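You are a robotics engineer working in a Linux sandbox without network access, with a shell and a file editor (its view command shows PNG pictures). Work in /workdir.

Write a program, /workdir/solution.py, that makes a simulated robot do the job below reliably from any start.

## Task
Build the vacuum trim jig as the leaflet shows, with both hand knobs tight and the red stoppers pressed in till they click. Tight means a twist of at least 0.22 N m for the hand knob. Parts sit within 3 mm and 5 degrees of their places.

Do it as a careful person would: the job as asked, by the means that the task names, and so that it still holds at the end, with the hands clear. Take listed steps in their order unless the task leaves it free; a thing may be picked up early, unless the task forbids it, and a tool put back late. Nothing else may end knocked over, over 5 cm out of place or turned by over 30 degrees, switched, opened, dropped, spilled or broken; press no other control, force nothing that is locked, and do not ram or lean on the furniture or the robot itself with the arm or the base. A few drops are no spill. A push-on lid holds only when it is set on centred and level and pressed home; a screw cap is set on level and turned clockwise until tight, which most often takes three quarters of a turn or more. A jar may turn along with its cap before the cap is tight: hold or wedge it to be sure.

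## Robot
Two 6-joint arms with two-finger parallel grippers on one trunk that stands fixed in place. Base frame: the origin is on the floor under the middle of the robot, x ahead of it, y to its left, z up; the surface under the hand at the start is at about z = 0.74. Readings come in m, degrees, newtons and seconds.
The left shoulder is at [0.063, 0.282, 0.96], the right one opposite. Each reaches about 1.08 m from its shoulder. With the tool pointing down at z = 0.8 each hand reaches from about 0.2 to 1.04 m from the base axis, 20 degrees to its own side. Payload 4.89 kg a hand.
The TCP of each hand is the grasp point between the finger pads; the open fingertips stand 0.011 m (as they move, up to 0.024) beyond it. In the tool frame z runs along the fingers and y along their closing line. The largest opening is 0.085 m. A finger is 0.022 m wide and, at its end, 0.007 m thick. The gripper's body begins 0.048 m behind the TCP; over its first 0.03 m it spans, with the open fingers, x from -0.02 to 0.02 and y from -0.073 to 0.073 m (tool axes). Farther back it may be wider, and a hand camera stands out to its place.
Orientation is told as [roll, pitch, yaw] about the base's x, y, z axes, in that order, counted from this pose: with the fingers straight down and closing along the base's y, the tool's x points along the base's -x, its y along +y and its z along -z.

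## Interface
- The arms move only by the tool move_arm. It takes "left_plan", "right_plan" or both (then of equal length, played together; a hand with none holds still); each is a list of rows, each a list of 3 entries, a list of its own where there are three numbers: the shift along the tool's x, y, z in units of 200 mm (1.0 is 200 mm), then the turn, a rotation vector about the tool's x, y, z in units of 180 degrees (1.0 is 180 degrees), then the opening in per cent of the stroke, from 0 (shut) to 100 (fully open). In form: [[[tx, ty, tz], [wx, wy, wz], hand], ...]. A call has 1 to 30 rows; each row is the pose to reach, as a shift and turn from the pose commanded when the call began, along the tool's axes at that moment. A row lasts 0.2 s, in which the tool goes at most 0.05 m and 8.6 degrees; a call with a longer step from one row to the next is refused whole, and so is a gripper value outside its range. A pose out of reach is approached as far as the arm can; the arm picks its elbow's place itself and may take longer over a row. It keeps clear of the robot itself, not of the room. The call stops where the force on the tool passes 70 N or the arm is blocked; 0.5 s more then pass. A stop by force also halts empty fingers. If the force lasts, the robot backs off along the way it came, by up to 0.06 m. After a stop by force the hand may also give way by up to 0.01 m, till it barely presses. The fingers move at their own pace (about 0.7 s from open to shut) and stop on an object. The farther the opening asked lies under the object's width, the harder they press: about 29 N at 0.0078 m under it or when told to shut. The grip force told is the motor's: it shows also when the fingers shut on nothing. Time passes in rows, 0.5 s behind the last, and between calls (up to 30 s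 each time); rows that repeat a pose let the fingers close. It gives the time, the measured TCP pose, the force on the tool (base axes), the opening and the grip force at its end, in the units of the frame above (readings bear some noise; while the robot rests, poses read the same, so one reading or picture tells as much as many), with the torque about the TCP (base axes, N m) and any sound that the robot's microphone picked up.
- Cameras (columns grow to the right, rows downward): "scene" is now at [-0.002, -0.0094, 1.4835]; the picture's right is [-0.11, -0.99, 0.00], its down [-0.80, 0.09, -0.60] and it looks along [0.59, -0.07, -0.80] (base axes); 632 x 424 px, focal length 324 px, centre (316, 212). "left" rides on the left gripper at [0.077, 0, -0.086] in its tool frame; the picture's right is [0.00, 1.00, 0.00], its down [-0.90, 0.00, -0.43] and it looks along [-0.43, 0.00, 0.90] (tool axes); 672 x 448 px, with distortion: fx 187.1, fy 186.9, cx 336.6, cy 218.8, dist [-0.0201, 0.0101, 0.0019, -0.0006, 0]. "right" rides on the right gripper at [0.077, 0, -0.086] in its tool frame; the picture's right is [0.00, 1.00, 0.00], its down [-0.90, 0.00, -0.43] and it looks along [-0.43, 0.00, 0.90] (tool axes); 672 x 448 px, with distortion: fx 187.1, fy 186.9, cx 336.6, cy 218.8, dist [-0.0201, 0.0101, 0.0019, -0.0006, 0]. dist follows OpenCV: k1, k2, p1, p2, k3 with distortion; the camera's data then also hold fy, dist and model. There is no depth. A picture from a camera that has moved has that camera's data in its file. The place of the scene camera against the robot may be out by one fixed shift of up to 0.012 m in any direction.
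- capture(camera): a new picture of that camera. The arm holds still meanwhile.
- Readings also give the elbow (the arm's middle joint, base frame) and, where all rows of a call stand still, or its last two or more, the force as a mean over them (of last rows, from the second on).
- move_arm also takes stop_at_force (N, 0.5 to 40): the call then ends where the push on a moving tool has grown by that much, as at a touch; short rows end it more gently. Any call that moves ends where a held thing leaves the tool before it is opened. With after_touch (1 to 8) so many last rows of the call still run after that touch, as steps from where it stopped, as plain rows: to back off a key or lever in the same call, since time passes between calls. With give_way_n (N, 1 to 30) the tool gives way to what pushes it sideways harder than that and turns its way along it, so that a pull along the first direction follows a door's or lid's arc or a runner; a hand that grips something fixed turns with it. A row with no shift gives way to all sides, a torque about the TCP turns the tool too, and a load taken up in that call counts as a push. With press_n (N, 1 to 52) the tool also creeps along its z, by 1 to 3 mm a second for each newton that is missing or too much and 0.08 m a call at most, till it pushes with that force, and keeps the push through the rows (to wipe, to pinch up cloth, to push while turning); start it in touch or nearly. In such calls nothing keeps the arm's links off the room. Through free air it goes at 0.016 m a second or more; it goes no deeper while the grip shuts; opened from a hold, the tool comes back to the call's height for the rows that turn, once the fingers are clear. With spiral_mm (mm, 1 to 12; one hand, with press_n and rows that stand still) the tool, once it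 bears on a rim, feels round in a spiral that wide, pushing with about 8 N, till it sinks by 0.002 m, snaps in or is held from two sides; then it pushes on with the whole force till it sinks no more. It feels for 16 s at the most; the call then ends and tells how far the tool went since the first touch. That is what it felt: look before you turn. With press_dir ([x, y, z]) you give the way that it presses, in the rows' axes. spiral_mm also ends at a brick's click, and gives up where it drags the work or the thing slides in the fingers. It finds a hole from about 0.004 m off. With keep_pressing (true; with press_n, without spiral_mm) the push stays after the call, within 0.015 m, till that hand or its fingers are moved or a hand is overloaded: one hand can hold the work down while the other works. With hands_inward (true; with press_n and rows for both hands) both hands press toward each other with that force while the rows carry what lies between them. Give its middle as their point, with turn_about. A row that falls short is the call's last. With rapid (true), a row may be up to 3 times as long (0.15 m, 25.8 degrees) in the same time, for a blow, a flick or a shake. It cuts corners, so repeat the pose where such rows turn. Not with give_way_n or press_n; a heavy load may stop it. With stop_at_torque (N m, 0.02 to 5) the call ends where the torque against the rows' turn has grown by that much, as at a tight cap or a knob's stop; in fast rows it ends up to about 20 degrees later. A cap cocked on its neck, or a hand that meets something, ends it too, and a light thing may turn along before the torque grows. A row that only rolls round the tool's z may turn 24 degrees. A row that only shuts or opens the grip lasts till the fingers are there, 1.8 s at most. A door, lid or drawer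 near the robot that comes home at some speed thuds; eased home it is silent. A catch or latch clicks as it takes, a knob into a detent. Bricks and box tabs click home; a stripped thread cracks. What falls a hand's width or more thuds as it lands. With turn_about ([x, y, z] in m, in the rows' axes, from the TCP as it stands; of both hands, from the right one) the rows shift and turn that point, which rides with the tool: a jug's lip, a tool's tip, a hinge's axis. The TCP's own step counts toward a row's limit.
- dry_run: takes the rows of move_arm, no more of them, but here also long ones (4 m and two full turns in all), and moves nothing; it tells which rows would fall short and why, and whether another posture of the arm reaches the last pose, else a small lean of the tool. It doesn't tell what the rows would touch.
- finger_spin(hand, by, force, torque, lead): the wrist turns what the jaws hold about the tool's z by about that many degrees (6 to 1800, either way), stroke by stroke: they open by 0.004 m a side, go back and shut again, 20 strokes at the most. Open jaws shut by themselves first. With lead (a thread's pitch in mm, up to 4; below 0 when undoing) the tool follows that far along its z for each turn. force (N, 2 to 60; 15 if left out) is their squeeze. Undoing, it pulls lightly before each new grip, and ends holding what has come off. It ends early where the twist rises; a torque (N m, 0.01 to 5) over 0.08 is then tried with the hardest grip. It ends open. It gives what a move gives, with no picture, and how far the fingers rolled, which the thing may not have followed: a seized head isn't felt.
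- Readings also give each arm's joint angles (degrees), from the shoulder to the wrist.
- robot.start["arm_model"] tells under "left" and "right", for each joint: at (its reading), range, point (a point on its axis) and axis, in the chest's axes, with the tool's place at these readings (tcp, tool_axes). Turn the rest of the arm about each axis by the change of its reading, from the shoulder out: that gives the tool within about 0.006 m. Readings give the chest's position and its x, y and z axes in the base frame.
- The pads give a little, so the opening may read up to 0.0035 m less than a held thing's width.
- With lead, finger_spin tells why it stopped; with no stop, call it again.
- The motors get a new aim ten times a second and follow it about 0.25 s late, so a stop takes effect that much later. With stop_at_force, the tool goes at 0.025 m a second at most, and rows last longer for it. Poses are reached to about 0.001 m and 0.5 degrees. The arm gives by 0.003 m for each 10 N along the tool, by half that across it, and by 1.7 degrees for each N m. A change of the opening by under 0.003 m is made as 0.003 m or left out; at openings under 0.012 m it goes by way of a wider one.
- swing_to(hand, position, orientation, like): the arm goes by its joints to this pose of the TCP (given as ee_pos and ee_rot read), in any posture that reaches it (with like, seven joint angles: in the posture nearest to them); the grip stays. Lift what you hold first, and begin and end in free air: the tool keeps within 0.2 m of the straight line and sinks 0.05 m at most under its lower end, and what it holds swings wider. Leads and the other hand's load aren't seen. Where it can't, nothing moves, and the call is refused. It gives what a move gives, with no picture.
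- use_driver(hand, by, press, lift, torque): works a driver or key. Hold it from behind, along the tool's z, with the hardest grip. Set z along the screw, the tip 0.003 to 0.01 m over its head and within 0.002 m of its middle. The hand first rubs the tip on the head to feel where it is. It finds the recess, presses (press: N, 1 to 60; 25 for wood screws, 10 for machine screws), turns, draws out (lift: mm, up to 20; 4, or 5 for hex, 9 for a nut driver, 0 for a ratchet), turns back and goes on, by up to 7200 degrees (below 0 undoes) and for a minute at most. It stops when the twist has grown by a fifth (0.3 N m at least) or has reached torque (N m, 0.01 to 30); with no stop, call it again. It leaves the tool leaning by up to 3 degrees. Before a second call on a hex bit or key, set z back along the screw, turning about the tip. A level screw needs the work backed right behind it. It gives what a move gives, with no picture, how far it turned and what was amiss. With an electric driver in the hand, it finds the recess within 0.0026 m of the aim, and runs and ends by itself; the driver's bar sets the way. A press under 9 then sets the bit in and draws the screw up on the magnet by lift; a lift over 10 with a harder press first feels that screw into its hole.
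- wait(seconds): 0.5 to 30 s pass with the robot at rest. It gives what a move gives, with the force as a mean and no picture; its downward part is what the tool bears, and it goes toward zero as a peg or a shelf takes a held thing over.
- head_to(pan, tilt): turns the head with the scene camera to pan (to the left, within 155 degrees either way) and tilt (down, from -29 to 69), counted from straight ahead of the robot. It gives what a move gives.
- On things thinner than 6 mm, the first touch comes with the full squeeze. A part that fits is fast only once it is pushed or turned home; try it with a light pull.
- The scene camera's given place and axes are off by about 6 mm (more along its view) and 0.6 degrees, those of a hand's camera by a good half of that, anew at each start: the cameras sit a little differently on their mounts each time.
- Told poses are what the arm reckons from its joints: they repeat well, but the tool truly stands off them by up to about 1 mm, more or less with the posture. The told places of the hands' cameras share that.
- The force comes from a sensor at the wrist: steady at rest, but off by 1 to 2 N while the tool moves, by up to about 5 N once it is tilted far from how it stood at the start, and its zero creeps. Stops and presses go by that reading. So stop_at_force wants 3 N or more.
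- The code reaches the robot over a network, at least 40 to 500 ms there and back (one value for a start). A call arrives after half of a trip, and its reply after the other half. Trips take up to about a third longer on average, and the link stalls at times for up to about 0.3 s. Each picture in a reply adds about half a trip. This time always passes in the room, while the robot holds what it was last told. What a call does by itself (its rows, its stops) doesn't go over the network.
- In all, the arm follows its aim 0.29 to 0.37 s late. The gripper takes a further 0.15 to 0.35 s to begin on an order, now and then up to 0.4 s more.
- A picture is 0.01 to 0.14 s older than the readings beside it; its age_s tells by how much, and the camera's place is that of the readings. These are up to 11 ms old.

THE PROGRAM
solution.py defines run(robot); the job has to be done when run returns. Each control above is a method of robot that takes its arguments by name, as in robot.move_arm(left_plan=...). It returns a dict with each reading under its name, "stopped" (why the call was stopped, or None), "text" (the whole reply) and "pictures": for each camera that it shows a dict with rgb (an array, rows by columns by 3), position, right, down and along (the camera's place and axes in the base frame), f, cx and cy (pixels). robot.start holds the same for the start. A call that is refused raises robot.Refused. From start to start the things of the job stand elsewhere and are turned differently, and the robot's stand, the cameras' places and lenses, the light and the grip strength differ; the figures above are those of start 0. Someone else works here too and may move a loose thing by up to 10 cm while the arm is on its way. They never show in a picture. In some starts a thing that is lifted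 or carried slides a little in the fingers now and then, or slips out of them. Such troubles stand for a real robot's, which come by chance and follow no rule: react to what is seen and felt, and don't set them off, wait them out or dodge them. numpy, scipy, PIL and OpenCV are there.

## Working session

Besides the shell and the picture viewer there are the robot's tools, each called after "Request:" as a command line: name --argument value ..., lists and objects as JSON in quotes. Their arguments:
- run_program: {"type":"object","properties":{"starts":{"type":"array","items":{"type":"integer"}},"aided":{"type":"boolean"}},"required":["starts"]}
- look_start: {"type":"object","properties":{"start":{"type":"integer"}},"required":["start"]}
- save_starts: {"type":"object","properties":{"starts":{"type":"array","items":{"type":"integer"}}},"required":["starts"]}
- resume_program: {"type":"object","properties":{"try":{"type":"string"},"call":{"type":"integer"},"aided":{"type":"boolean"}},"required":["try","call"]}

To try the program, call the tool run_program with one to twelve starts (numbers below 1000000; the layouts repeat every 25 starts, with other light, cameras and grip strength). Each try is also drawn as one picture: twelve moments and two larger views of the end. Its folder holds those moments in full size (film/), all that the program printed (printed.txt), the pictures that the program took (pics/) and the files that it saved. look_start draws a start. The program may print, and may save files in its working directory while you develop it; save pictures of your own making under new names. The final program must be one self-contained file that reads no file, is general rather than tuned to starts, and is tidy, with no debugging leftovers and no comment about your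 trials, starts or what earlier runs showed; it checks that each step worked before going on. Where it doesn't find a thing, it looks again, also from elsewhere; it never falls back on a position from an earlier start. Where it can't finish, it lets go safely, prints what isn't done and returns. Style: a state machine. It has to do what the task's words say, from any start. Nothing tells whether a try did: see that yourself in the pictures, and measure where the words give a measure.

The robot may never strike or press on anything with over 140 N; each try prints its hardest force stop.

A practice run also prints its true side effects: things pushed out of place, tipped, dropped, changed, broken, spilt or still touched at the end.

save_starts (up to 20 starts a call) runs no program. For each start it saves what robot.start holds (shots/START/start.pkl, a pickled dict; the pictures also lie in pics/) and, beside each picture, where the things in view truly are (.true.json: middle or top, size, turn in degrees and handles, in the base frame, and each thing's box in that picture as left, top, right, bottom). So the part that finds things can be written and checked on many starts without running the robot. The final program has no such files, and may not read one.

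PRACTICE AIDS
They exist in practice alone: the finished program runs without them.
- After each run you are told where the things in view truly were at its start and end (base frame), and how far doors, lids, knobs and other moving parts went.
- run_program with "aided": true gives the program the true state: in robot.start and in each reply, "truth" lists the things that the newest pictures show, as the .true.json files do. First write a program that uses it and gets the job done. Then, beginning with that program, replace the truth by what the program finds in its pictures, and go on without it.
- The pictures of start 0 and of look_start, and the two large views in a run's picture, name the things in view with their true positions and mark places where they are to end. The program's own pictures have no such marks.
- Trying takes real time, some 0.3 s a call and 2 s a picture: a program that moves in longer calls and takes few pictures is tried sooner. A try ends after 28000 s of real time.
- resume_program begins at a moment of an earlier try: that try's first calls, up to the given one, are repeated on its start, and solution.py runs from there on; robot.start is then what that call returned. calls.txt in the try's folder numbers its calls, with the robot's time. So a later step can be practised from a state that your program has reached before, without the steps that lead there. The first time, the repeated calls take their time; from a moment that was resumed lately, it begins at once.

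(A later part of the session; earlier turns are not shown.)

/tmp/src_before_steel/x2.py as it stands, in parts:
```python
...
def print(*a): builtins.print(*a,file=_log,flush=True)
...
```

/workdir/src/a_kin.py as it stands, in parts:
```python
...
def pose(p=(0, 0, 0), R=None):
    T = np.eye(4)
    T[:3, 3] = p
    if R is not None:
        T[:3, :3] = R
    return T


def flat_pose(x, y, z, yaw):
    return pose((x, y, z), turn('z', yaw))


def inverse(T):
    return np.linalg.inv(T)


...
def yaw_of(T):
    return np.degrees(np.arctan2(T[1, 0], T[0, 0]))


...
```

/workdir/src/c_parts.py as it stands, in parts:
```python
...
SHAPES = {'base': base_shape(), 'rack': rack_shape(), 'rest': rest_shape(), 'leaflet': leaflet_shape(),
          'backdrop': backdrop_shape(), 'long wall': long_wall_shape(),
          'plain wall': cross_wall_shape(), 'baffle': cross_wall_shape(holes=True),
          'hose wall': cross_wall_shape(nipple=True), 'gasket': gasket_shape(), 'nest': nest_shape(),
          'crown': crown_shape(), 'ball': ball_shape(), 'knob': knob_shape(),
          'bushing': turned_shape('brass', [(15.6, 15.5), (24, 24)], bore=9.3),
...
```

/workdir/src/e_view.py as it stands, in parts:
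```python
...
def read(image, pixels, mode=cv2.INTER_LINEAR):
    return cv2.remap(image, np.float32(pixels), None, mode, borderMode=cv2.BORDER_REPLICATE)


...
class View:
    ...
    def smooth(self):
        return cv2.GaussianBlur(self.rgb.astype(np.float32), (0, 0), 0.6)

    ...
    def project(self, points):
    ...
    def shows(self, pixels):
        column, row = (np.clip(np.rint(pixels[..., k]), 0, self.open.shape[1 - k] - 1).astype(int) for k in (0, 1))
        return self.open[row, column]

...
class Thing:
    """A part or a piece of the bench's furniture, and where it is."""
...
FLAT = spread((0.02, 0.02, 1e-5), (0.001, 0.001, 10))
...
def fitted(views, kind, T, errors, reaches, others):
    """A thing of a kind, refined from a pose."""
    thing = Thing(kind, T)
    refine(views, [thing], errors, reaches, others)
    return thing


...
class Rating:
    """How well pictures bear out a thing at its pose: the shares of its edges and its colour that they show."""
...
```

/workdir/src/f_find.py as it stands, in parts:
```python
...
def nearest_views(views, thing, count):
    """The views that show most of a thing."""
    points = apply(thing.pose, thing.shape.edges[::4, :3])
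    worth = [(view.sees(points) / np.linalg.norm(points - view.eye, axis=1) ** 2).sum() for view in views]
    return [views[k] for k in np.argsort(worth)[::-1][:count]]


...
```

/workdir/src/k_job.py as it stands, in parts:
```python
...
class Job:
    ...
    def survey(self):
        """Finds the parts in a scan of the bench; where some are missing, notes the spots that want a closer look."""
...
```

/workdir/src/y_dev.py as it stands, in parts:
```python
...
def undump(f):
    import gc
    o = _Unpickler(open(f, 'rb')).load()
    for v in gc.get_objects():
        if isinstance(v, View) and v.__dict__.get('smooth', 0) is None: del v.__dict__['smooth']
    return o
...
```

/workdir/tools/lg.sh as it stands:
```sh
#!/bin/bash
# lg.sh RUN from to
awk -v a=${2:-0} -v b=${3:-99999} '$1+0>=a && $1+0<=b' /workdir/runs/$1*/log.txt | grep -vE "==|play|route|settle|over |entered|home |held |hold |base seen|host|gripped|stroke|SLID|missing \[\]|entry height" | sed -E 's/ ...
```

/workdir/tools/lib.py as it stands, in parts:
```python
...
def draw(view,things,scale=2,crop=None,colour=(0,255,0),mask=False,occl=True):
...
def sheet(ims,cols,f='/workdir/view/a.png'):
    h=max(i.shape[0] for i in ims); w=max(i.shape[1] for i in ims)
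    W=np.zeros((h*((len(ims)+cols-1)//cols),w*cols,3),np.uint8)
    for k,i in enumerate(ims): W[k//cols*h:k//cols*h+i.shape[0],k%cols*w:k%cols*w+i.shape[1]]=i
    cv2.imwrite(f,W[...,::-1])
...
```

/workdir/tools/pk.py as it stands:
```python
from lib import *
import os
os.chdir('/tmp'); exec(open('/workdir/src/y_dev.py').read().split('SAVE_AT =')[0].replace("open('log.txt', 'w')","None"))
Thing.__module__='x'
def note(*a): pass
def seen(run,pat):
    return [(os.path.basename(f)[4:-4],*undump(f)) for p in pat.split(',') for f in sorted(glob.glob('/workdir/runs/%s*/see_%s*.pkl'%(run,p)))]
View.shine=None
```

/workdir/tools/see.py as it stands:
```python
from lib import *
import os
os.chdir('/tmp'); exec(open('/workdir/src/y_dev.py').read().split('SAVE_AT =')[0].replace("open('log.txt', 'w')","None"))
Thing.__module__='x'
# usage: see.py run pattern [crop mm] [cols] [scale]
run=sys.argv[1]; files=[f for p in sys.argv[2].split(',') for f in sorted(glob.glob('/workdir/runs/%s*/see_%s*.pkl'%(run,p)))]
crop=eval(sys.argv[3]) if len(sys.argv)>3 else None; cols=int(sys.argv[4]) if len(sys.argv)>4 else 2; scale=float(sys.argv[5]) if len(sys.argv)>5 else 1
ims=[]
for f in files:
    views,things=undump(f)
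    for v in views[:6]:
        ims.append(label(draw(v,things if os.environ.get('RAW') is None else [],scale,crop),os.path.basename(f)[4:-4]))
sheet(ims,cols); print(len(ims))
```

```bash
cd /workdir; tools/lg.sh 042_start166 0 121 170; ls runs/042_start166/see_0[01]* | awk -F_ '{print $3"_"$4}' | tr '\n' ' ' | cut -c1-900; for k in ball bushing "long wall" "hose wall" baffle "plain wall" gasket nest ring knob dowel stopper crown; do echo -n "$k: "; for f in runs/04*/log.txt; do echo -n "$(grep -c "RETRY $k" $f) "; done; echo; done
```

```text
 0.0 began Sat Dec 26 20:36:28 2026
 24.3 mount [-0.63 0.48 3.96] base [851.22 -74. 740. ] -135.02927351921437 0.8247701502522321
 60.8 mount [-1.26 0.56 5.01] base [850.04 -73.48 740.01] -134.95872663954975 0.8580733900873564
 83.8 found rack [ 0.71 -173.35 12.5 ] tilt 0
 83.8 found long wall [-226.88 -49.82 31.51] tilt 0
 83.8 found long wall [-288.49 -39.01 31.5 ] tilt 0
 83.8 found nest [431.46 8.91 14.02] tilt 0
 83.8 found gasket [-397.67 -102.62 15.99] tilt 0
 83.8 found crown [ 260.85 -175.93 11. ] tilt 0
 83.8 found baffle [141.24 141.21 27.5 ] tilt 0
 83.8 found hose wall [249.05 -67.33 27.5 ] tilt 0
 83.8 found plain wall [314.3 126.55 27.5 ] tilt 0
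 83.8 found bushing [ 273.82 -233.02 12.32] tilt 0
 83.8 found ring [ -55.34 -253.4 5.2 ] tilt 0
 83.8 found bushing [239.05 23.27 12.21] tilt 0
 83.8 found knob [-194.77 -168.32 14.89] tilt 180
 83.8 found knob [ -35.47 -174.27 29.35] tilt 93
 83.8 found stopper [ 145.45 -251.68 10.6 ] tilt 0
 83.8 found ring [ 134.18 -159.13 23.96] tilt 0
 83.8 found stopper [-182.98 -230.73 7.74] tilt 72
 83.8 found dowel [ 88.35 192.64 2.68] tilt 90
 83.8 found dowel [-120.32 132.86 17.15] tilt 0
 83.8 found ball [-197.05 -82.53 20.14] tilt 0
 83.8 found ball [130.93 195.37 7.83] tilt 92
0066_survey.pkl 0070_inspect.pkl 0073_fetch.pkl 0077_hold.pkl 0082_hold.pkl 0084_hold.pkl 0093_hold.pkl 0095_hold.pkl 0099_hold.pkl 0101_hold.pkl 0107_hold.pkl 0109_hold.pkl 0118_hold.pkl 0120_hold.pkl 0124_hold.pkl 0126_seated.pkl 0133_inspect.pkl 0135_fetch.pkl 0143_survey.pkl 0149_inspect.pkl 0157_survey.pkl 0163_inspect.pkl 0169_inspect.pkl 0181_survey.pkl 0188_survey.pkl 0195_survey.pkl 
ball: 0 3 0 2 0 0 4 0 0 0 0 0 0 0 0 5 
bushing: 0 0 0 0 0 0 0 1 0 0 0 0 0 0 0 0 
long wall: 1 0 9 0 0 0 1 0 1 0 1 0 1 1 1 0 
hose wall: 0 0 0 0 0 0 0 0 0 0 0 1 0 0 0 0 
baffle: 0 0 0 0 0 0 0 0 0 0 0 0 0 0 0 0 
plain wall: 0 1 0 0 0 0 0 0 1 0 0 0 0 0 0 0 
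gasket: 0 0 0 0 0 0 0 0 0 0 0 0 0 0 0 0 
nest: 0 0 0 0 0 0 1 1 0 0 0 0 0 0 0 0 
ring: 0 0 0 0 2 0 0 0 0 0 41 0 0 0 16 0 
knob: 0 0 0 0 1 0 0 0 0 0 0 0 0 0 0 0 
dowel: 0 0 5 0 0 0 0 0 0 0 0 0 0 0 0 0 
stopper: 1 0 1 0 0 0 3 0 0 0 0 0 5 0 0 0 
crown: 0 0 0 0 0 0 0 0 0 0 0 0 0 0 7 0 
```

```bash
cd /workdir/tools; export OMP_NUM_THREADS=1 OPENBLAS_NUM_THREADS=1; python see.py 042_start166 0133,0163 "(200,60,480,300)" 3 2.2
```

```text
   0.0 began Sat Dec 26 22:29:49 2026
6
```

View /workdir/view/a.png

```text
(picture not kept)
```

```bash
cd /workdir; cat src/g_small.py
```

```text
# ---------------------------------------------------------------- finding small parts

RESTING_TILTS = {'ball': (0, 92), 'bushing': (0, 77, 180), 'stopper': (0, 69, 95, 180), 'dowel': (0, 90),
                 'ring': (0, 90), 'knob': (0, 102, 180)}
SMALL = tuple(RESTING_TILTS)
TWO_ENDED = ('dowel', 'ring')


def novelty(view):
    """Where a picture shows colours, or edges of many directions, that no known thing accounts for."""
    usable = view.open & (view.strange >= 0)
    field = edge_field(cv2.GaussianBlur(view.smooth, (0, 0), 0.6) / view.camera.white, 0.07)
    field *= (cv2.erode(np.uint8(usable & ~view.known_edges.any(2)), np.ones((3, 3), np.uint8)) > 0)[..., None]
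    strength = cv2.GaussianBlur(np.linalg.norm(field, axis=2), (0, 0), 5)
    corners = strength - 0.8 * np.linalg.norm(cv2.GaussianBlur(field, (0, 0), 5), axis=2)
    strange = cv2.GaussianBlur(view.strange * usable, (0, 0), 5)
    return corners * (0.5 + strange) + 0.08 * strange ** 2


def loose_spots(views, known, region, count):
    """Points in space where all views agree that something unknown lies."""
    points = np.array([region.points(0.004, level) for level in (0.008, 0.02, 0.032)])
    ground = top_of([t for t in known if t.kind in ('base', 'nest')], points[0].reshape(-1, 3)) - TABLE
    points += ground.reshape(*points.shape[1:3], 1) * UP
    total, weights = np.zeros(points.shape[:3]), np.zeros(points.shape[:3])
    for view in views:
        seen = np.linalg.norm(points - view.eye, axis=-1) < 0.33
        seen[seen] = view.sees(points[seen], known)
        column, row = np.rint(view.project(points[seen])).astype(int).T
        weight = np.linalg.norm(points[seen] - view.eye, axis=1) ** -3
        total[seen] += weight * np.log(novelty(view)[row, column] + 0.02)
        weights[seen] += weight
    score = np.exp((total + 15 * np.log(0.02)) / (weights + 15)) - 0.04
    return [points[score[:, row, column].argmax(), row, column] for row, column in peaks(score.max(0), count, 3)]


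@cache
def attitudes(kind):
    """Rotations that cover all ways in which a small part can lie."""
    count, spins = (200, range(0, 180, 15)) if kind == 'knob' else (420, [0])
    return np.array([R @ turn('z', spin) for R in evenly_turned(count) for spin in spins
                     if R[2, 2] > -0.01 or kind not in TWO_ENDED])


class Patch:
    """The part of a view round a point, as a camera aimed at that point would show it, at 1 mm a pixel."""

    BODY, SHIFT = 28, 22

    def __init__(self, view, centre, others):
        self.sight = centre - view.eye
        self.distance = np.linalg.norm(self.sight)
        self.axes = aligning(UP, unit(self.sight))
        self.zoom = view.focal[0] / self.distance * MM / 3
        steps = np.arange(-self.BODY - self.SHIFT, self.BODY + self.SHIFT + 1) * MM
        points = grid(pose(centre, self.axes), steps, steps, 0)
        pixels = view.project(points)
        self.image, self.strange = view.sample(pixels), np.maximum(read(view.strange, pixels), 0)
        self.shine = read(view.shine, pixels)
        known = read(view.known_edges, pixels, cv2.INTER_NEAREST)
        fresh = ramp((known * unit(read(edge_field(view.smooth, 1), pixels))).sum(-1), 0.85, 0.4)
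        self.edges = edge_field(self.image, 0.04) * fresh[..., None]
        nearer = points + (view.eye - points) * 0.02 / self.distance
        self.seen = view.sees(nearer.reshape(-1, 3), [t for t in others if t.kind in SMALL or t.middle[2] > centre[2]])
        self.seen = self.seen.reshape(points.shape[:2])

    def amount(self, colour):
        """The area in square mm that has this colour, near the middle."""
        core = slice(self.SHIFT + 10, -self.SHIFT - 10)
        return (likeness(colour, self.image) * self.strange * self.seen)[core, core].sum()

    def cells(self, offsets):
        local = offsets @ self.axes
        xy = local[..., :2] * self.distance / (self.distance + local[..., 2:])
        column, row = np.moveaxis(np.clip(np.rint(xy / MM), -self.BODY, self.BODY).astype(int) + self.BODY, -1, 0)
        return row * (2 * self.BODY + 1) + column

    def scores(self, shape, rotations, offsets):
        """The evidence for a shape in each of the rotations, with its middle at each of the offsets."""
        side = 2 * self.BODY + 1
        colours = sorted(set(shape.colours) - {None})
        layers = np.dstack([self.edges, np.ones(self.seen.shape), self.shine]
                           + [worth_of(c, self.image, self.strange) for c in colours]) * self.seen[..., None]
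        layers = cv2.GaussianBlur(np.float32(layers), (0, 0), 0.8)
        windows = np.lib.stride_tricks.sliding_window_view(layers, (side, side), (0, 1))[::2, ::2]
        eyes = shape.middle - self.sight @ rotations
        points, along, length = shape.outline(eyes)
        along = (along @ rotations.transpose(0, 2, 1) @ self.axes)[..., :2]
        length = length * np.linalg.norm(along, axis=-1) / MM * self.zoom
        edge_cells = self.cells((points - shape.middle) @ rotations.transpose(0, 2, 1))
        face_cells = self.cells((shape.faces[:, :3] - shape.middle) @ rotations.transpose(0, 2, 1))
        face_layer = 4 + np.array([colours.index(c) if c else 0 for c in shape.colours])
        direction, areas = doubled(along), shape.showing(eyes) / MM ** 2 * self.zoom ** 2
        values = np.c_[length * direction[..., 0], length * direction[..., 1], -0.2 * length,
                       GLOSS * shape.gleam(eyes, rotations[:, 2], areas), areas]
        cells = np.c_[edge_cells, edge_cells + side ** 2, edge_cells + 2 * side ** 2,
                      face_cells + 3 * side ** 2, face_cells + face_layer * side ** 2]
        used = values != 0
        templates = sparse.csr_matrix((np.float32(values[used]), cells[used], np.r_[0, np.cumsum(used.sum(1))]),
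                                      (len(rotations), layers.shape[2] * side ** 2))
        scores = templates @ np.ascontiguousarray(windows.reshape(len(windows) ** 2, -1).T)
        shifts = np.clip(np.rint((offsets @ self.axes)[:, :2] / MM / 2 + self.SHIFT / 2), 0, self.SHIFT).astype(int)
        return scores[:, shifts[:, 1] * (self.SHIFT + 1) + shifts[:, 0]]


def views_of(views, point, count, others):
    """The nearest views that see a point, from sides as different as may be."""
    around = point + np.r_[np.eye(3), -np.eye(3)[:2]] * 0.008
    worth = {view: view.sees(around, others).mean() ** 2 / np.linalg.norm(point - view.eye) ** 2 for view in views}
    chosen = []
    while len(chosen) < count and worth and max(worth.values()) > 0:
        best = max(worth, key=worth.get)
        chosen.append(best)
        worth = {view: value * ramp(angle_between(view.eye - point, best.eye - point), -5, 25)
                 for view, value in worth.items() if view is not best}
    return chosen


def top_of(things, points):
    """The height of the highest of the things, or of the bench, at these points."""
    top = np.full(len(points), TABLE)
    for thing in things:
        near = np.flatnonzero(np.linalg.norm((points - thing.middle)[:, :2], axis=1) < thing.shape.radius)
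        back = inverse(thing.pose)
        above = apply(back, np.c_[points[near, :2], np.full(len(near), 2.0)])
        for solid in thing.shape.solids if len(near) else ():
            enter, leave = crossing(solid, above, -back[:3, 2])
            top[near] = np.maximum(top[near], np.where(enter < leave, 2.0003 - enter, 0))
    return top


def unlikeliness(thing, others):
    """What speaks against a pose of a small part: that it floats, or sinks into something, or is a rare one."""
    tilt = angle_between(thing.pose[:3, 2], UP)
    if thing.corners[:, 2].max() < top_of(others, thing.middle[None])[0] + 0.006:
        return np.inf
    room = clearance(thing.shape.hull, thing.pose[None], others).min() / MM
    sunk = (TABLE - thing.corners[:, 2].min()) / MM if tilt < 3 else -room
    rare = 8 * (3 < tilt < 177) + 14 * (thing.kind == 'ring' and 20 < tilt < 160) + 20 * (thing.kind == 'ball' and tilt > 110)
    return rare + 4 * max(room - 1.2, 0) + 4 * max(sunk - 2, 0)


class Guess:
    """A small part at a pose, with what the pictures and its support say for it."""

    def __init__(self, views, thing, others):
        self.thing, self.rating = thing, Rating(views, thing, others)
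        self.worth = self.rating.evidence - unlikeliness(thing, others)


def rest_on(thing, others):
    """Lets a part down onto what is just under it, or lifts it out of that; tells whether there is such a thing."""
    lifts = np.arange(-4, 4.1, 0.25) * MM
    free = clearance(thing.shape.hull, np.array([shifted(thing.pose, z * UP) for z in lifts]), others).min(0) > -1e-4
    if free[0] or not free[-1]:
        return False
    thing.pose = shifted(thing.pose, lifts[free][0] * UP)
    return True


def settled(views, thing, others):
    """Refines a small part; where it lies about as such parts come to rest, it is taken to lie just so."""
    refine(views, [thing], FREE, NEAR, others)
    if thing.kind in TWO_ENDED and thing.pose[2, 2] < 0:
        thing.pose = thing.pose @ pose(2 * thing.shape.middle, turn('x', 180))
    R = thing.pose[:3, :3]
    bearing = np.degrees(np.arctan2(R[1, 2], R[0, 2])) + 90
    if thing.kind != 'knob':
        thing.pose[:3, :3] = turn('z', bearing) @ turn('x', angle_between(R[:, 2], UP))
    free = Guess(views, thing, others)
    for tilt in RESTING_TILTS[thing.kind]:
        rest = turn('z', bearing if 0 < tilt < 180 else yaw_of(R)) @ turn('x', tilt)
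        off = min(gap(pose(R=R), pose(R=rest @ turn('z', spin)))[1] for spin in (0, 180))
        if (off if thing.kind == 'knob' else angle_between(R[:, 2], rest[:, 2])) < (30 if tilt % 180 == 0 else 12):
            resting = fitted(views, thing.kind, pose(thing.middle - rest @ thing.shape.middle, rest),
                             spread(0.005, (0.001, 0.001, 10)), NEAR, others)
            if rest_on(resting, others):
                refine(views, [resting], spread((0.005, 0.005, 0.0004), (0.001, 0.001, 10)), NEAR[1:], others)
            guess = Guess(views, resting, others)
            if guess.worth > free.worth - 0.04 * free.rating.length:
                return guess
    return free


def identify(views, spot, kinds, others):
    """Guesses at the small part near a spot: the best for each of the kinds that its colour allows."""
    views = views_of(views, spot, 4, others)
    patches = [Patch(view, spot, others) for view in views]
    if len(patches) < 2:
        return []
    steps = np.arange(-14, 15, 2) * MM
    offsets = np.array(list(product(steps, steps, np.arange(-26, 15, 2) * MM)))
    ground = top_of(others, grid(pose(spot), 2 * steps, 2 * steps, 0).reshape(-1, 3)).max()
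    guesses = []
    for kind in kinds:
        shape, rotations = SHAPES[kind], attitudes(kind)
        colour, least = {'stopper': ('red', 50), 'bushing': ('brass', 80), 'knob': ('black', 120)}.get(kind, ('grey', 25))
        if np.mean([patch.amount(colour) for patch in patches]) < least:
            continue
        scores = np.concatenate([sum(patch.scores(shape, rotations[k:k + 420], offsets) for patch in patches)
                                 for k in range(0, len(rotations), 420)])
        foot = (rotations[:, 2] @ (shape.corners - shape.middle).T).min(1)[:, None] + spot[2] + offsets[:, 2]
        scores[(foot < TABLE - 0.003) | (foot > ground + 0.004)] = -np.inf
        best, place = scores.max(1), scores.argmax(1)
        tilts = np.degrees(np.arccos(rotations[:, 2, 2]))
        bands = [np.flatnonzero((tilts >= low) & (tilts < high)) for low, high in pairwise((0, 1, 58, 95, 135, 181))]
        starts = [band[best[band].argmax()] for band in bands if len(band)]
        tries = [settled(views, Thing(kind, pose(spot + offsets[place[k]] - rotations[k] @ shape.middle, rotations[k])),
                         others) for k in starts if best[k] > max(0.5 * best.max(), 0)]
        guesses += sorted(tries, key=lambda guess: -guess.worth)[:1]
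    return guesses


def find_small(views, wanted, known, region, refuted):
    """The wanted small parts, a kind for each, as far as the views show them; it takes more where one was refuted."""
    found, wanted = [], list(wanted)

    def accept(guesses, least):
        for guess in sorted(guesses, key=lambda guess: -guess.worth):
            thing = guess.thing
            doubts = sum(t.kind == thing.kind and np.linalg.norm(t.middle - thing.middle) < 0.008 for t in refuted)
            overlap = any(t.touches(thing.middle, 0.003) or room_for(thing.kind, thing.pose[None], [t])[0] < -0.004 for t in found)
            if (guess.worth > least + 8 * doubts and thing.kind in wanted and not overlap
                    and region.widened(0.012).holds(thing.middle)):
                found.append(thing)
                wanted.remove(thing.kind)

    for least in (24, 10):
        if wanted:
            fresh, guesses = [view.discounting(known + found) for view in views], []
            for spot in loose_spots(fresh, known + found, region, len(wanted) + 5):
                if wanted and not any(thing.touches(spot, 0.004) for thing in found):
                    guesses += identify(fresh, spot, sorted(set(wanted)), known + found)
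                    accept(guesses, 70 if {'bushing', 'knob', 'ring', 'stopper'} & set(wanted) else 35)
            accept(guesses, least)
    return found


def has_gone(views, thing, others):
    """Whether the views show that a thing is no longer at its place; one that was only nudged is followed."""
    views = views_of(views, thing.middle, 3, others) if thing.kind in SMALL else nearest_views(views, thing, 3)
    if not views:
        return False
    nudged = fitted(views, thing.kind, thing.pose, NUDGED, NEAR, others)
    rating = Rating(views, nudged, others)
    if rating.length > 20 and rating.edges > 0.55:
        thing.pose = nudged.pose
    return rating.length > 20 and (rating.edges < 0.38 or rating.colour < 0.35)
```

```bash
cd /workdir; cat src/f_find.py; grep -h "^ *[0-9.]* inspect" runs/04*/log.txt | awk '{k=$3; split($10,a,"/"); print k, a[1], a[2]}' | sort -k1,1 -k3,3n | awk '{s[$1]=s[$1]" "$2"/"substr($3,2)} END{for(k in s) print k":"substr(s[k],1,260)}'
```

```text
# ---------------------------------------------------------------- finding large parts

def grid(frame, xs, ys, z):
    return apply(frame, np.stack([*np.meshgrid(xs, ys), np.full((len(ys), len(xs)), z)], -1))


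class Region:
    """A rectangle of the bench, in the frame of a pose on its top."""

    def __init__(self, frame, x_range, y_range):
        self.frame, self.x_range, self.y_range = frame, x_range, y_range

    def widened(self, margin):
        return Region(self.frame, *(np.add(bounds, (-margin, margin)) for bounds in (self.x_range, self.y_range)))

    def holds(self, point):
        x, y, _ = apply(inverse(self.frame), point)
        return self.x_range[0] < x < self.x_range[1] and self.y_range[0] < y < self.y_range[1]

    def points(self, pitch, z=0.0):
        return grid(self.frame, np.arange(*self.x_range, pitch), np.arange(*self.y_range, pitch), z)


def peaks(score, count, apart):
    """Rows and columns of the highest local maxima."""
    top = (score == ndimage.maximum_filter(score, 2 * apart + 1)) & (score > 0)
    return np.argwhere(top)[np.argsort(-score[top])[:count]]


def flat_candidates(views, kind, rest, level, region, count, others):
    """Poses where a part's face at a level over the bench shows alike in all views; rest is how it lies."""
    pitch, shape = 0.003, SHAPES[kind]
    edges, faces = apply(rest, shape.edges[:, :3]), apply(rest, shape.faces[:, :3])
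    on_edge = np.abs(edges[:, 2] - level) < MM
    on_face = (np.abs(faces[:, 2] - level) < MM) & (shape.faces[:, 3:6] @ rest[2, :3] > 0.9) & shape.colours.astype(bool)
    names, counts = np.unique(shape.colours[on_face], return_counts=True)
    colour = names[counts.argmax()]
    on_face &= shape.colours == colour
    points = region.points(pitch, level)
    field, weights = np.zeros(points.shape, np.float32), np.zeros(points.shape[:2], np.float32)
    for view in views:
        steep = unit(view.eye - points)[..., 2]
        pixels = view.project(points)
        weight = view.shows(pixels) * ramp(steep, 0.3, 1) ** 2
        image = view.sample(pixels)
        field += weight[..., None] * np.dstack([edge_field(image, 0.08), likeness(colour, image) - 0.7])
        weights += weight
    field /= weights[..., None] + 0.02
    half = int(np.linalg.norm(edges[on_edge, :2], axis=1).max() / pitch) + 3
    field = np.pad(field, ((half, half), (half, half), (0, 0)))
    best, best_yaw = np.full(weights.shape, -np.inf), np.zeros(weights.shape)
    for yaw in np.arange(0, 180, min(75 / half, 5)):
        R = turn('z', yaw)
        template = np.zeros((2 * half + 1, 2 * half + 1, 3), np.float32)
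        column, row = np.rint((edges[on_edge] @ R.T)[:, :2] / pitch + half).astype(int).T
        along = (shape.edges[on_edge, 3:6] @ (R @ rest[:3, :3]).T)[:, :2]
        share = shape.edges[on_edge, 6:] / shape.edges[on_edge, 6].sum()
        np.add.at(template[..., :2], (row, column), doubled(along) * share)
        column, row = np.rint((faces[on_face] @ R.T)[:, :2] / pitch + half).astype(int).T
        np.add.at(template[..., 2], (row, column), 0.7 / on_face.sum())
        score = cv2.matchTemplate(field, cv2.GaussianBlur(template, (0, 0), 0.6), cv2.TM_CCORR)
        best_yaw[score > best] = yaw
        best = np.maximum(best, score)
    for thing in others:
        best[thing.shape.hides(apply(inverse(thing.pose), points - (level - 0.01) * UP), np.array([0, 0, 1.0]))] = -1
    return [pose(points[row, column] - level * UP, region.frame[:3, :3] @ turn('z', best_yaw[row, column])) @ rest
            for row, column in peaks(best, count, 6)]


def nearest_views(views, thing, count):
    """The views that show most of a thing."""
    points = apply(thing.pose, thing.shape.edges[::4, :3])
    worth = [(view.sees(points) / np.linalg.norm(points - view.eye, axis=1) ** 2).sum() for view in views]
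    return [views[k] for k in np.argsort(worth)[::-1][:count]]


def find_flat(views, kinds, rest, level, region, count, others):
    """Rated guesses at parts of one outline, of any of these kinds and turned either way, the best first."""
    guesses = []
    for T in flat_candidates(views, kinds[0], rest, level, region, count, others):
        first = Thing(kinds[0], T)
        mine = nearest_views(views, first, 6)
        refine(mine, [first], FLAT, (4, 2.5, 1.8), others)
        for kind in kinds:
            for flip in (0, 180):
                thing = Thing(kind, twisted(first.pose, np.r_[0, 0, 0, 0, 0, np.radians(flip)], first.middle))
                refine(mine, [thing], FLAT, (1.8, 1.4), others)
                guesses.append((Rating(mine, thing, others), thing))
    return sorted(guesses, key=lambda guess: -guess[0].evidence)


LARGE = ((['rack'], 0, 19), (['long wall'], 0, 63), (['nest'], 0, 12), (['gasket'], 14, 18), (['crown'], 0, 22),
         (['plain wall', 'baffle', 'hose wall'], 0, 55))    # kinds of one outline, height of their foot and of their top face


def find_large(views, wanted, known, region):
    """The wanted large parts, a kind for each, as far as the views show them."""
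    found = []
    for kinds, foot, level in LARGE:
        mine = [kind for kind in wanted if kind in kinds]
        places = []
        for rating, thing in find_flat(views, sorted(set(mine)), pose((0, 0, foot * MM)), level * MM, region,
                                       len(mine) + 2, known + found) if mine else ():
            if rating.borne_out:
                place = next((p for p in places if any(t.touches(thing.middle, 0.004) or gap(t.pose, thing.pose)[0] < 0.012
                                                       for _, t in p.values())), None)
                if place is None:
                    places.append(place := {})
                place.setdefault(thing.kind, (rating.evidence + 1e4, thing))
        worth = np.array([[place.get(kind, [0])[0] for kind in mine] for place in places]).reshape(len(places), len(mine))
        found += [places[row][mine[column]][1] for row, column in zip(*linear_sum_assignment(-worth)) if worth[row, column]]
    return found


def find_leaflet(view, bench):
    """The leaflet's stand behind the base, as the pose whose page is brightest against what lies round it."""
    rim = SHAPES['leaflet'].edges[::4, :3]
    page = SHAPES['leaflet'].edges[:, :3].mean(0)
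    best, light = bench @ pose((0, 0.3, 0)), np.log(ndimage.grey_closing(view.smooth.min(2), 7) + 10)
    for step, counts in ((0.02, (14, 6, 4)), (0.008, (4, 4, 3)), (0.003, (4, 4, 3))):
        poses = np.array([best @ flat_pose(x * step, y * step, 0, yaw * step * 250)
                          for x, y, yaw in product(*(range(-n, n + 1) for n in counts))])
        inside, outside = (np.einsum('hij,nj->hni', poses[:, :3, :3], page + (1 + k * (3 * step + 0.015)) * (rim - page))
                           + poses[:, None, :3, 3] for k in (-1, 1))
        within, without = view.project(inside), view.project(outside)
        whiter = np.clip(read(light, within) - read(light, without), -0.3, 0.3)
        best = poses[(whiter * view.shows(within) * view.shows(without)).sum(1).argmax()]
    return Thing('leaflet', best)
bushing: 115/.50 118/.54 157/.58 147/.60 181/.62 135/.70 131/.71 133/.71 145/.71 130/.72 130/.73 133/.73 148/.73 122/.74 129/.74 123/.76 148/.76 126/.77 132/.77 147/.77 128/.78 146/.78 140/.79 128/.80 128/.80 131/.80 135/.80 138/.80 150/.83 156/.83 155/.84
dowel: 59/.29 50/.34 63/.37 28/.41 26/.42 15/.43 22/.45 25/.45 28/.46 33/.46 25/.47 40/.47 22/.48 29/.49 38/.49 69/.49 25/.50 31/.51 35/.51 36/.51 46/.51 16/.52 22/.53 46/.53 52/.54 59/.54 51/.55 63/.55 15/.56 -inf/.57
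ball: -42/.07 -57/.07 14/.11 5/.12 10/.14 13/.14 6/.14 36/.16 12/.17 21/.17 74/.17 27/.19 44/.19 2/.20 28/.20 28/.20 32/.20 34/.20 37/.20 -2/.21 30/.21 62/.21 68/.21 7/.21 29/.22 30/.22 47/.22 -11/.23 30/.23 31/.23 31/.24 57/.24 37/.40 87/.41 46/.42 33/.43 20/.44 1
ring: -10/.03 -8/.06 -98/.06 -4/.07 -3/.08 -7/.08 5/.08 4/.09 -12/.11 11/.15 -6/.23 75/.69 134/.73 76/.74 106/.75 100/.76 87/.76 71/.77 91/.77 133/.78 142/.78 104/.80 138/.80 150/.80 152/.81 134/.82 138/.82 95/.82 135/.83 93/.83 117/.84 124/.84 128/.84 149/.84 152/
stopper: -84/.03 26/.15 37/.19 40/.19 30/.24 31/.24 32/.25 35/.25 33/.26 34/.26 34/.27 39/.27 39/.27 40/.27 42/.27 38/.29 114/.48 119/.49 112/.54 116/.54 125/.54 98/.55 119/.56 116/.57 120/.57 120/.57 119/.58 120/.59 106/.64 81/.65 107/.66 63/.66 122/.67 55/.67 55/.70
knob: 187/.48 211/.48 203/.49 213/.50 197/.51 196/.52 239/.52 240/.52 160/.53 228/.53 265/.53 113/.54 122/.54 235/.54 236/.54 192/.55 237/.55 133/.56 233/.56 250/.56 146/.57 175/.57 221/.57 233/.57 242/.57 135/.58 176/.58 193/.58 279/.58 141/.59 145/.59 149/.59 166
```

```bash
cd /workdir/tools; export OMP_NUM_THREADS=1 OPENBLAS_NUM_THREADS=1; cat > /tmp/p.py <<'EOF'
from pk import *
import glob
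ims=[]
for d in sorted(glob.glob('/workdir/runs/04*'))+sorted(glob.glob('/workdir/runs/036*')):
    run=os.path.basename(d)
    fs=sorted(glob.glob(d+'/see_*survey.pkl'))
    if not fs: continue
    views,things=undump(fs[0])
    L=[t for t in things if t.kind=='leaflet'][0]; base=things[0]
    fr=base.pose @ flat_pose(0, 0, 0, 180 * (base.pose[0, 1] < 0))
    oth=[t for t in things if t is not L]
    t0=time.time()
    vs=nearest_views(views,L,8)
    r0=Rating(vs,L,oth)
    M=fitted(vs,'leaflet',L.pose,FLAT,(20,14,10,7,5,3,2,1.4),oth)
    r1=Rating(vs,M,oth); D=inverse(L.pose)@M.pose; E=inverse(fr)@M.pose
    print(run,'e %.2f -> %.2f L %.0f'%(r0.edges,r1.edges,r1.length),'shift',np.round(D[:2,3]*1e3,1),'%.1f'%yaw_of(D),' at',np.round(E[:2,3]*1e3),'%.1f'%yaw_of(E),'t %.1f'%(time.time()-t0))
    if '166' in run: ims=[draw(v,[L,M],0.9,None) for v in vs[:6]]
sheet(ims,3)
EOF
PYTHONPATH=.:$PYTHONPATH python /tmp/p.py
```

```text
   0.0 began Sat Dec 26 22:30:18 2026
040_start100 e 0.44 -> 0.62 L 470 shift [ 0.9 -2.2] -0.6  at [-47. 319.] -2.0 t 0.1
040_start103 e 0.33 -> 0.62 L 597 shift [-9.4  2.1] -2.8  at [ 16. 257.] -6.9 t 0.1
040_start114 e 0.50 -> 0.61 L 533 shift [ 1.2 -0. ] -0.3  at [-54. 291.] 0.5 t 0.1
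040_start116 e 0.13 -> 0.18 L 508 shift [4.4 4.3] -0.5  at [-54. 395.] -0.8 t 0.1
041_start112 e 0.37 -> 0.64 L 510 shift [ 0.9 -4.1] -1.2  at [-122.  293.] -6.3 t 0.1
041_start117 e 0.47 -> 0.72 L 557 shift [-0.8 -2.1] -0.8  at [-80. 292.] 1.7 t 0.1
041_start128 e 0.38 -> 0.60 L 597 shift [ 2.4 -3.9] -1.9  at [ 17. 257.] -6.9 t 0.1
041_start141 e 0.34 -> 0.64 L 467 shift [0.8 1.9] 0.4  at [-35. 285.] 0.5 t 0.1
042_start101 e 0.46 -> 0.67 L 519 shift [0.  1.7] -1.4  at [-22. 287.] -6.4 t 0.1
042_start102 e 0.37 -> 0.68 L 556 shift [ 4.3 -5.3] -1.3  at [-31. 273.] 11.6 t 0.1
042_start110 e 0.34 -> 0.68 L 501 shift [ 5.3 -6.9] -1.7  at [-91. 282.] -5.9 t 0.1
042_start122 e 0.27 -> 0.73 L 483 shift [-0.8 -6.4] -1.1  at [ 74. 298.] 2.4 t 0.1
042_start124 e 0.43 -> 0.62 L 543 shift [-1.3  1.2] -0.2  at [ 39. 281.] 0.7 t 0.1
042_start140 e 0.25 -> 0.73 L 470 shift [-2.1 -5.6] -1.1  at [ 61. 299.] -4.1 t 0.1
042_start153 e 0.34 -> 0.59 L 601 shift [-2.6 -0.7] -0.6  at [ 18. 257.] -7.1 t 0.1
042_start166 e 0.42 -> 0.54 L 455 shift [  3.9 -10.1] -3.8  at [-35. 285.] -0.0 t 0.1
036_start106 e 0.36 -> 0.59 L 468 shift [-3.   0.7] -0.4  at [ 71. 311.] 3.8 t 0.1
036_start109 e 0.46 -> 0.54 L 538 shift [ 2.1 -4.3] 0.0  at [-27. 286.] 4.9 t 0.1
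036_start111 e 0.39 -> 0.71 L 507 shift [-1.7 -4.4] 0.1  at [-75. 288.] -1.1 t 0.1
036_start115 e 0.22 -> 0.76 L 451 shift [-4.6  2.3] -1.1  at [ 61. 299.] -4.1 t 0.1
```

View /workdir/view/a.png

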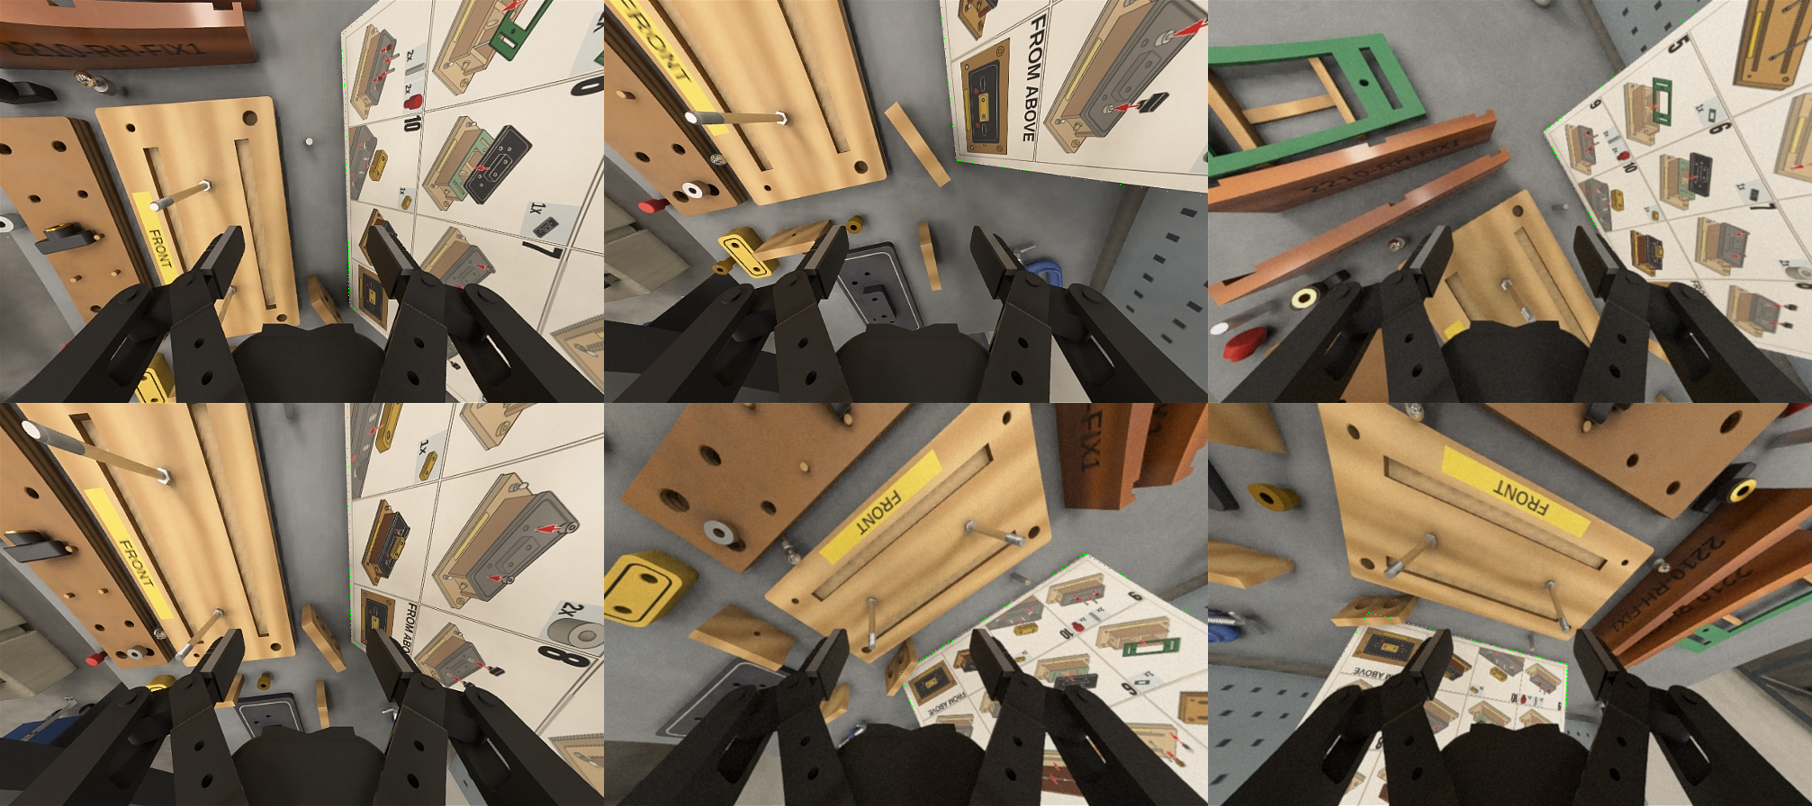

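```bash
cd /workdir/tools; export OMP_NUM_THREADS=1 OPENBLAS_NUM_THREADS=1; cat > /tmp/p.py <<'EOF'
from pk import *
import glob
def find_leaflet2(views, bench):
    rim = SHAPES['leaflet'].edges[::4, :3]
    page = SHAPES['leaflet'].edges[:, :3].mean(0)
    best, lights = bench @ pose((0, 0.3, 0)), [np.log(ndimage.grey_closing(view.smooth.min(2), 7) + 10) for view in views]
    for step, counts in ((0.02, (14, 6, 4)), (0.008, (4, 4, 3)), (0.003, (4, 4, 3))):
        poses = np.array([best @ flat_pose(x * step, y * step, 0, yaw * step * 250)
                          for x, y, yaw in product(*(range(-n, n + 1) for n in counts))])
        inside, outside = (np.einsum('hij,nj->hni', poses[:, :3, :3], page + (1 + k * (3 * step + 0.015)) * (rim - page))
                           + poses[:, None, :3, 3] for k in (-1, 1))
        score=0
        for view,light in zip(views,lights):
            within, without = view.project(inside), view.project(outside)
            whiter = np.clip(read(light, within) - read(light, without), -0.3, 0.3)
            score=score+(whiter * view.shows(within) * view.shows(without)).sum(1)
        best = poses[score.argmax()]
    return Thing('leaflet', best)
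for d in sorted(glob.glob('/workdir/runs/04*'))+sorted(glob.glob('/workdir/runs/036*')):
    run=os.path.basename(d)
    fs=sorted(glob.glob(d+'/see_*survey.pkl'))
    if not fs: continue
    views,things=undump(fs[0])
    base=things[0]
    fr=base.pose @ flat_pose(0, 0, 0, 180 * (base.pose[0, 1] < 0))
    t0=time.time()
    L=find_leaflet2(views[:5],fr)
    M=fitted(views[:5],'leaflet',L.pose,FLAT,(14,10,7,5,3,2,1.4),[base])
    r1=Rating(views[:5],M,[base]); D=inverse(L.pose)@M.pose; E=inverse(fr)@M.pose
    print(run,'e %.2f L %.0f'%(r1.edges,r1.length),'shift',np.round(D[:2,3]*1e3,1),'%.1f'%yaw_of(D),' at',np.round(E[:2,3]*1e3),'%.1f'%yaw_of(E),'t %.1f'%(time.time()-t0))
EOF
PYTHONPATH=.:$PYTHONPATH python /tmp/p.py
```

```text
   0.0 began Sat Dec 26 22:30:47 2026
040_start100 e 0.06 L 89 shift [-1.4  3.8] -2.7  at [-48. 183.] -5.7 t 0.5
040_start103 e 0.47 L 365 shift [4.4 1.7] 0.6  at [105. 249.] -6.4 t 0.4
040_start114 e 0.81 L 299 shift [2.5 1.4] -0.4  at [-54. 293.] 0.4 t 0.4
040_start116 e 0.66 L 301 shift [1.1 2.3] -0.1  at [-37. 287.] 0.4 t 0.5
041_start112 e 0.63 L 310 shift [5.2 1.9] 0.1  at [-15. 283.] -6.2 t 0.5
041_start117 e 0.74 L 252 shift [ 0.8 -1.6] -0.2  at [-184.  289.] 1.8 t 0.5
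041_start128 e 0.68 L 370 shift [-0.1  2.5] -0.1  at [ 17. 260.] -6.6 t 0.5
041_start141 e 0.76 L 299 shift [-0.5  2. ] -0.7  at [-38. 287.] 0.5 t 0.5
042_start101 e 0.78 L 297 shift [4.6 1. ] -0.5  at [-21. 289.] -6.3 t 0.5
042_start102 e 0.78 L 297 shift [0.5 0.9] 0.3  at [-32. 274.] 11.5 t 0.5
042_start110 e 0.69 L 311 shift [0.6 0.5] -0.2  at [-90. 284.] -6.0 t 0.5
042_start122 e 0.86 L 255 shift [2.6 1.3] 0.4  at [ 74. 299.] 2.6 t 0.4
042_start124 e 0.78 L 310 shift [1.6 2.9] -0.2  at [ 39. 283.] 0.8 t 0.5
042_start140 e 0.62 L 268 shift [-8.   0.7] -1.5  at [-44. 309.] -4.0 t 0.5
042_start153 e 0.58 L 343 shift [-2.8  0.6] 0.3  at [-85. 272.] -6.7 t 0.5
042_start166 e 0.69 L 327 shift [-1.2  2.8] 0.2  at [-37. 288.] 0.7 t 0.5
036_start106 e 0.62 L 250 shift [ 2.  -0.2] 0.6  at [ 70. 313.] 3.6 t 0.4
036_start109 e 0.85 L 304 shift [-2.7  0.8] 0.5  at [-28. 288.] 4.7 t 0.5
036_start111 e 0.74 L 299 shift [0.8 1.8] 0.3  at [-75. 290.] -1.0 t 0.5
036_start115 e 0.72 L 245 shift [-1.9  1.3] -0.7  at [ 61. 301.] -4.0 t 0.5
```

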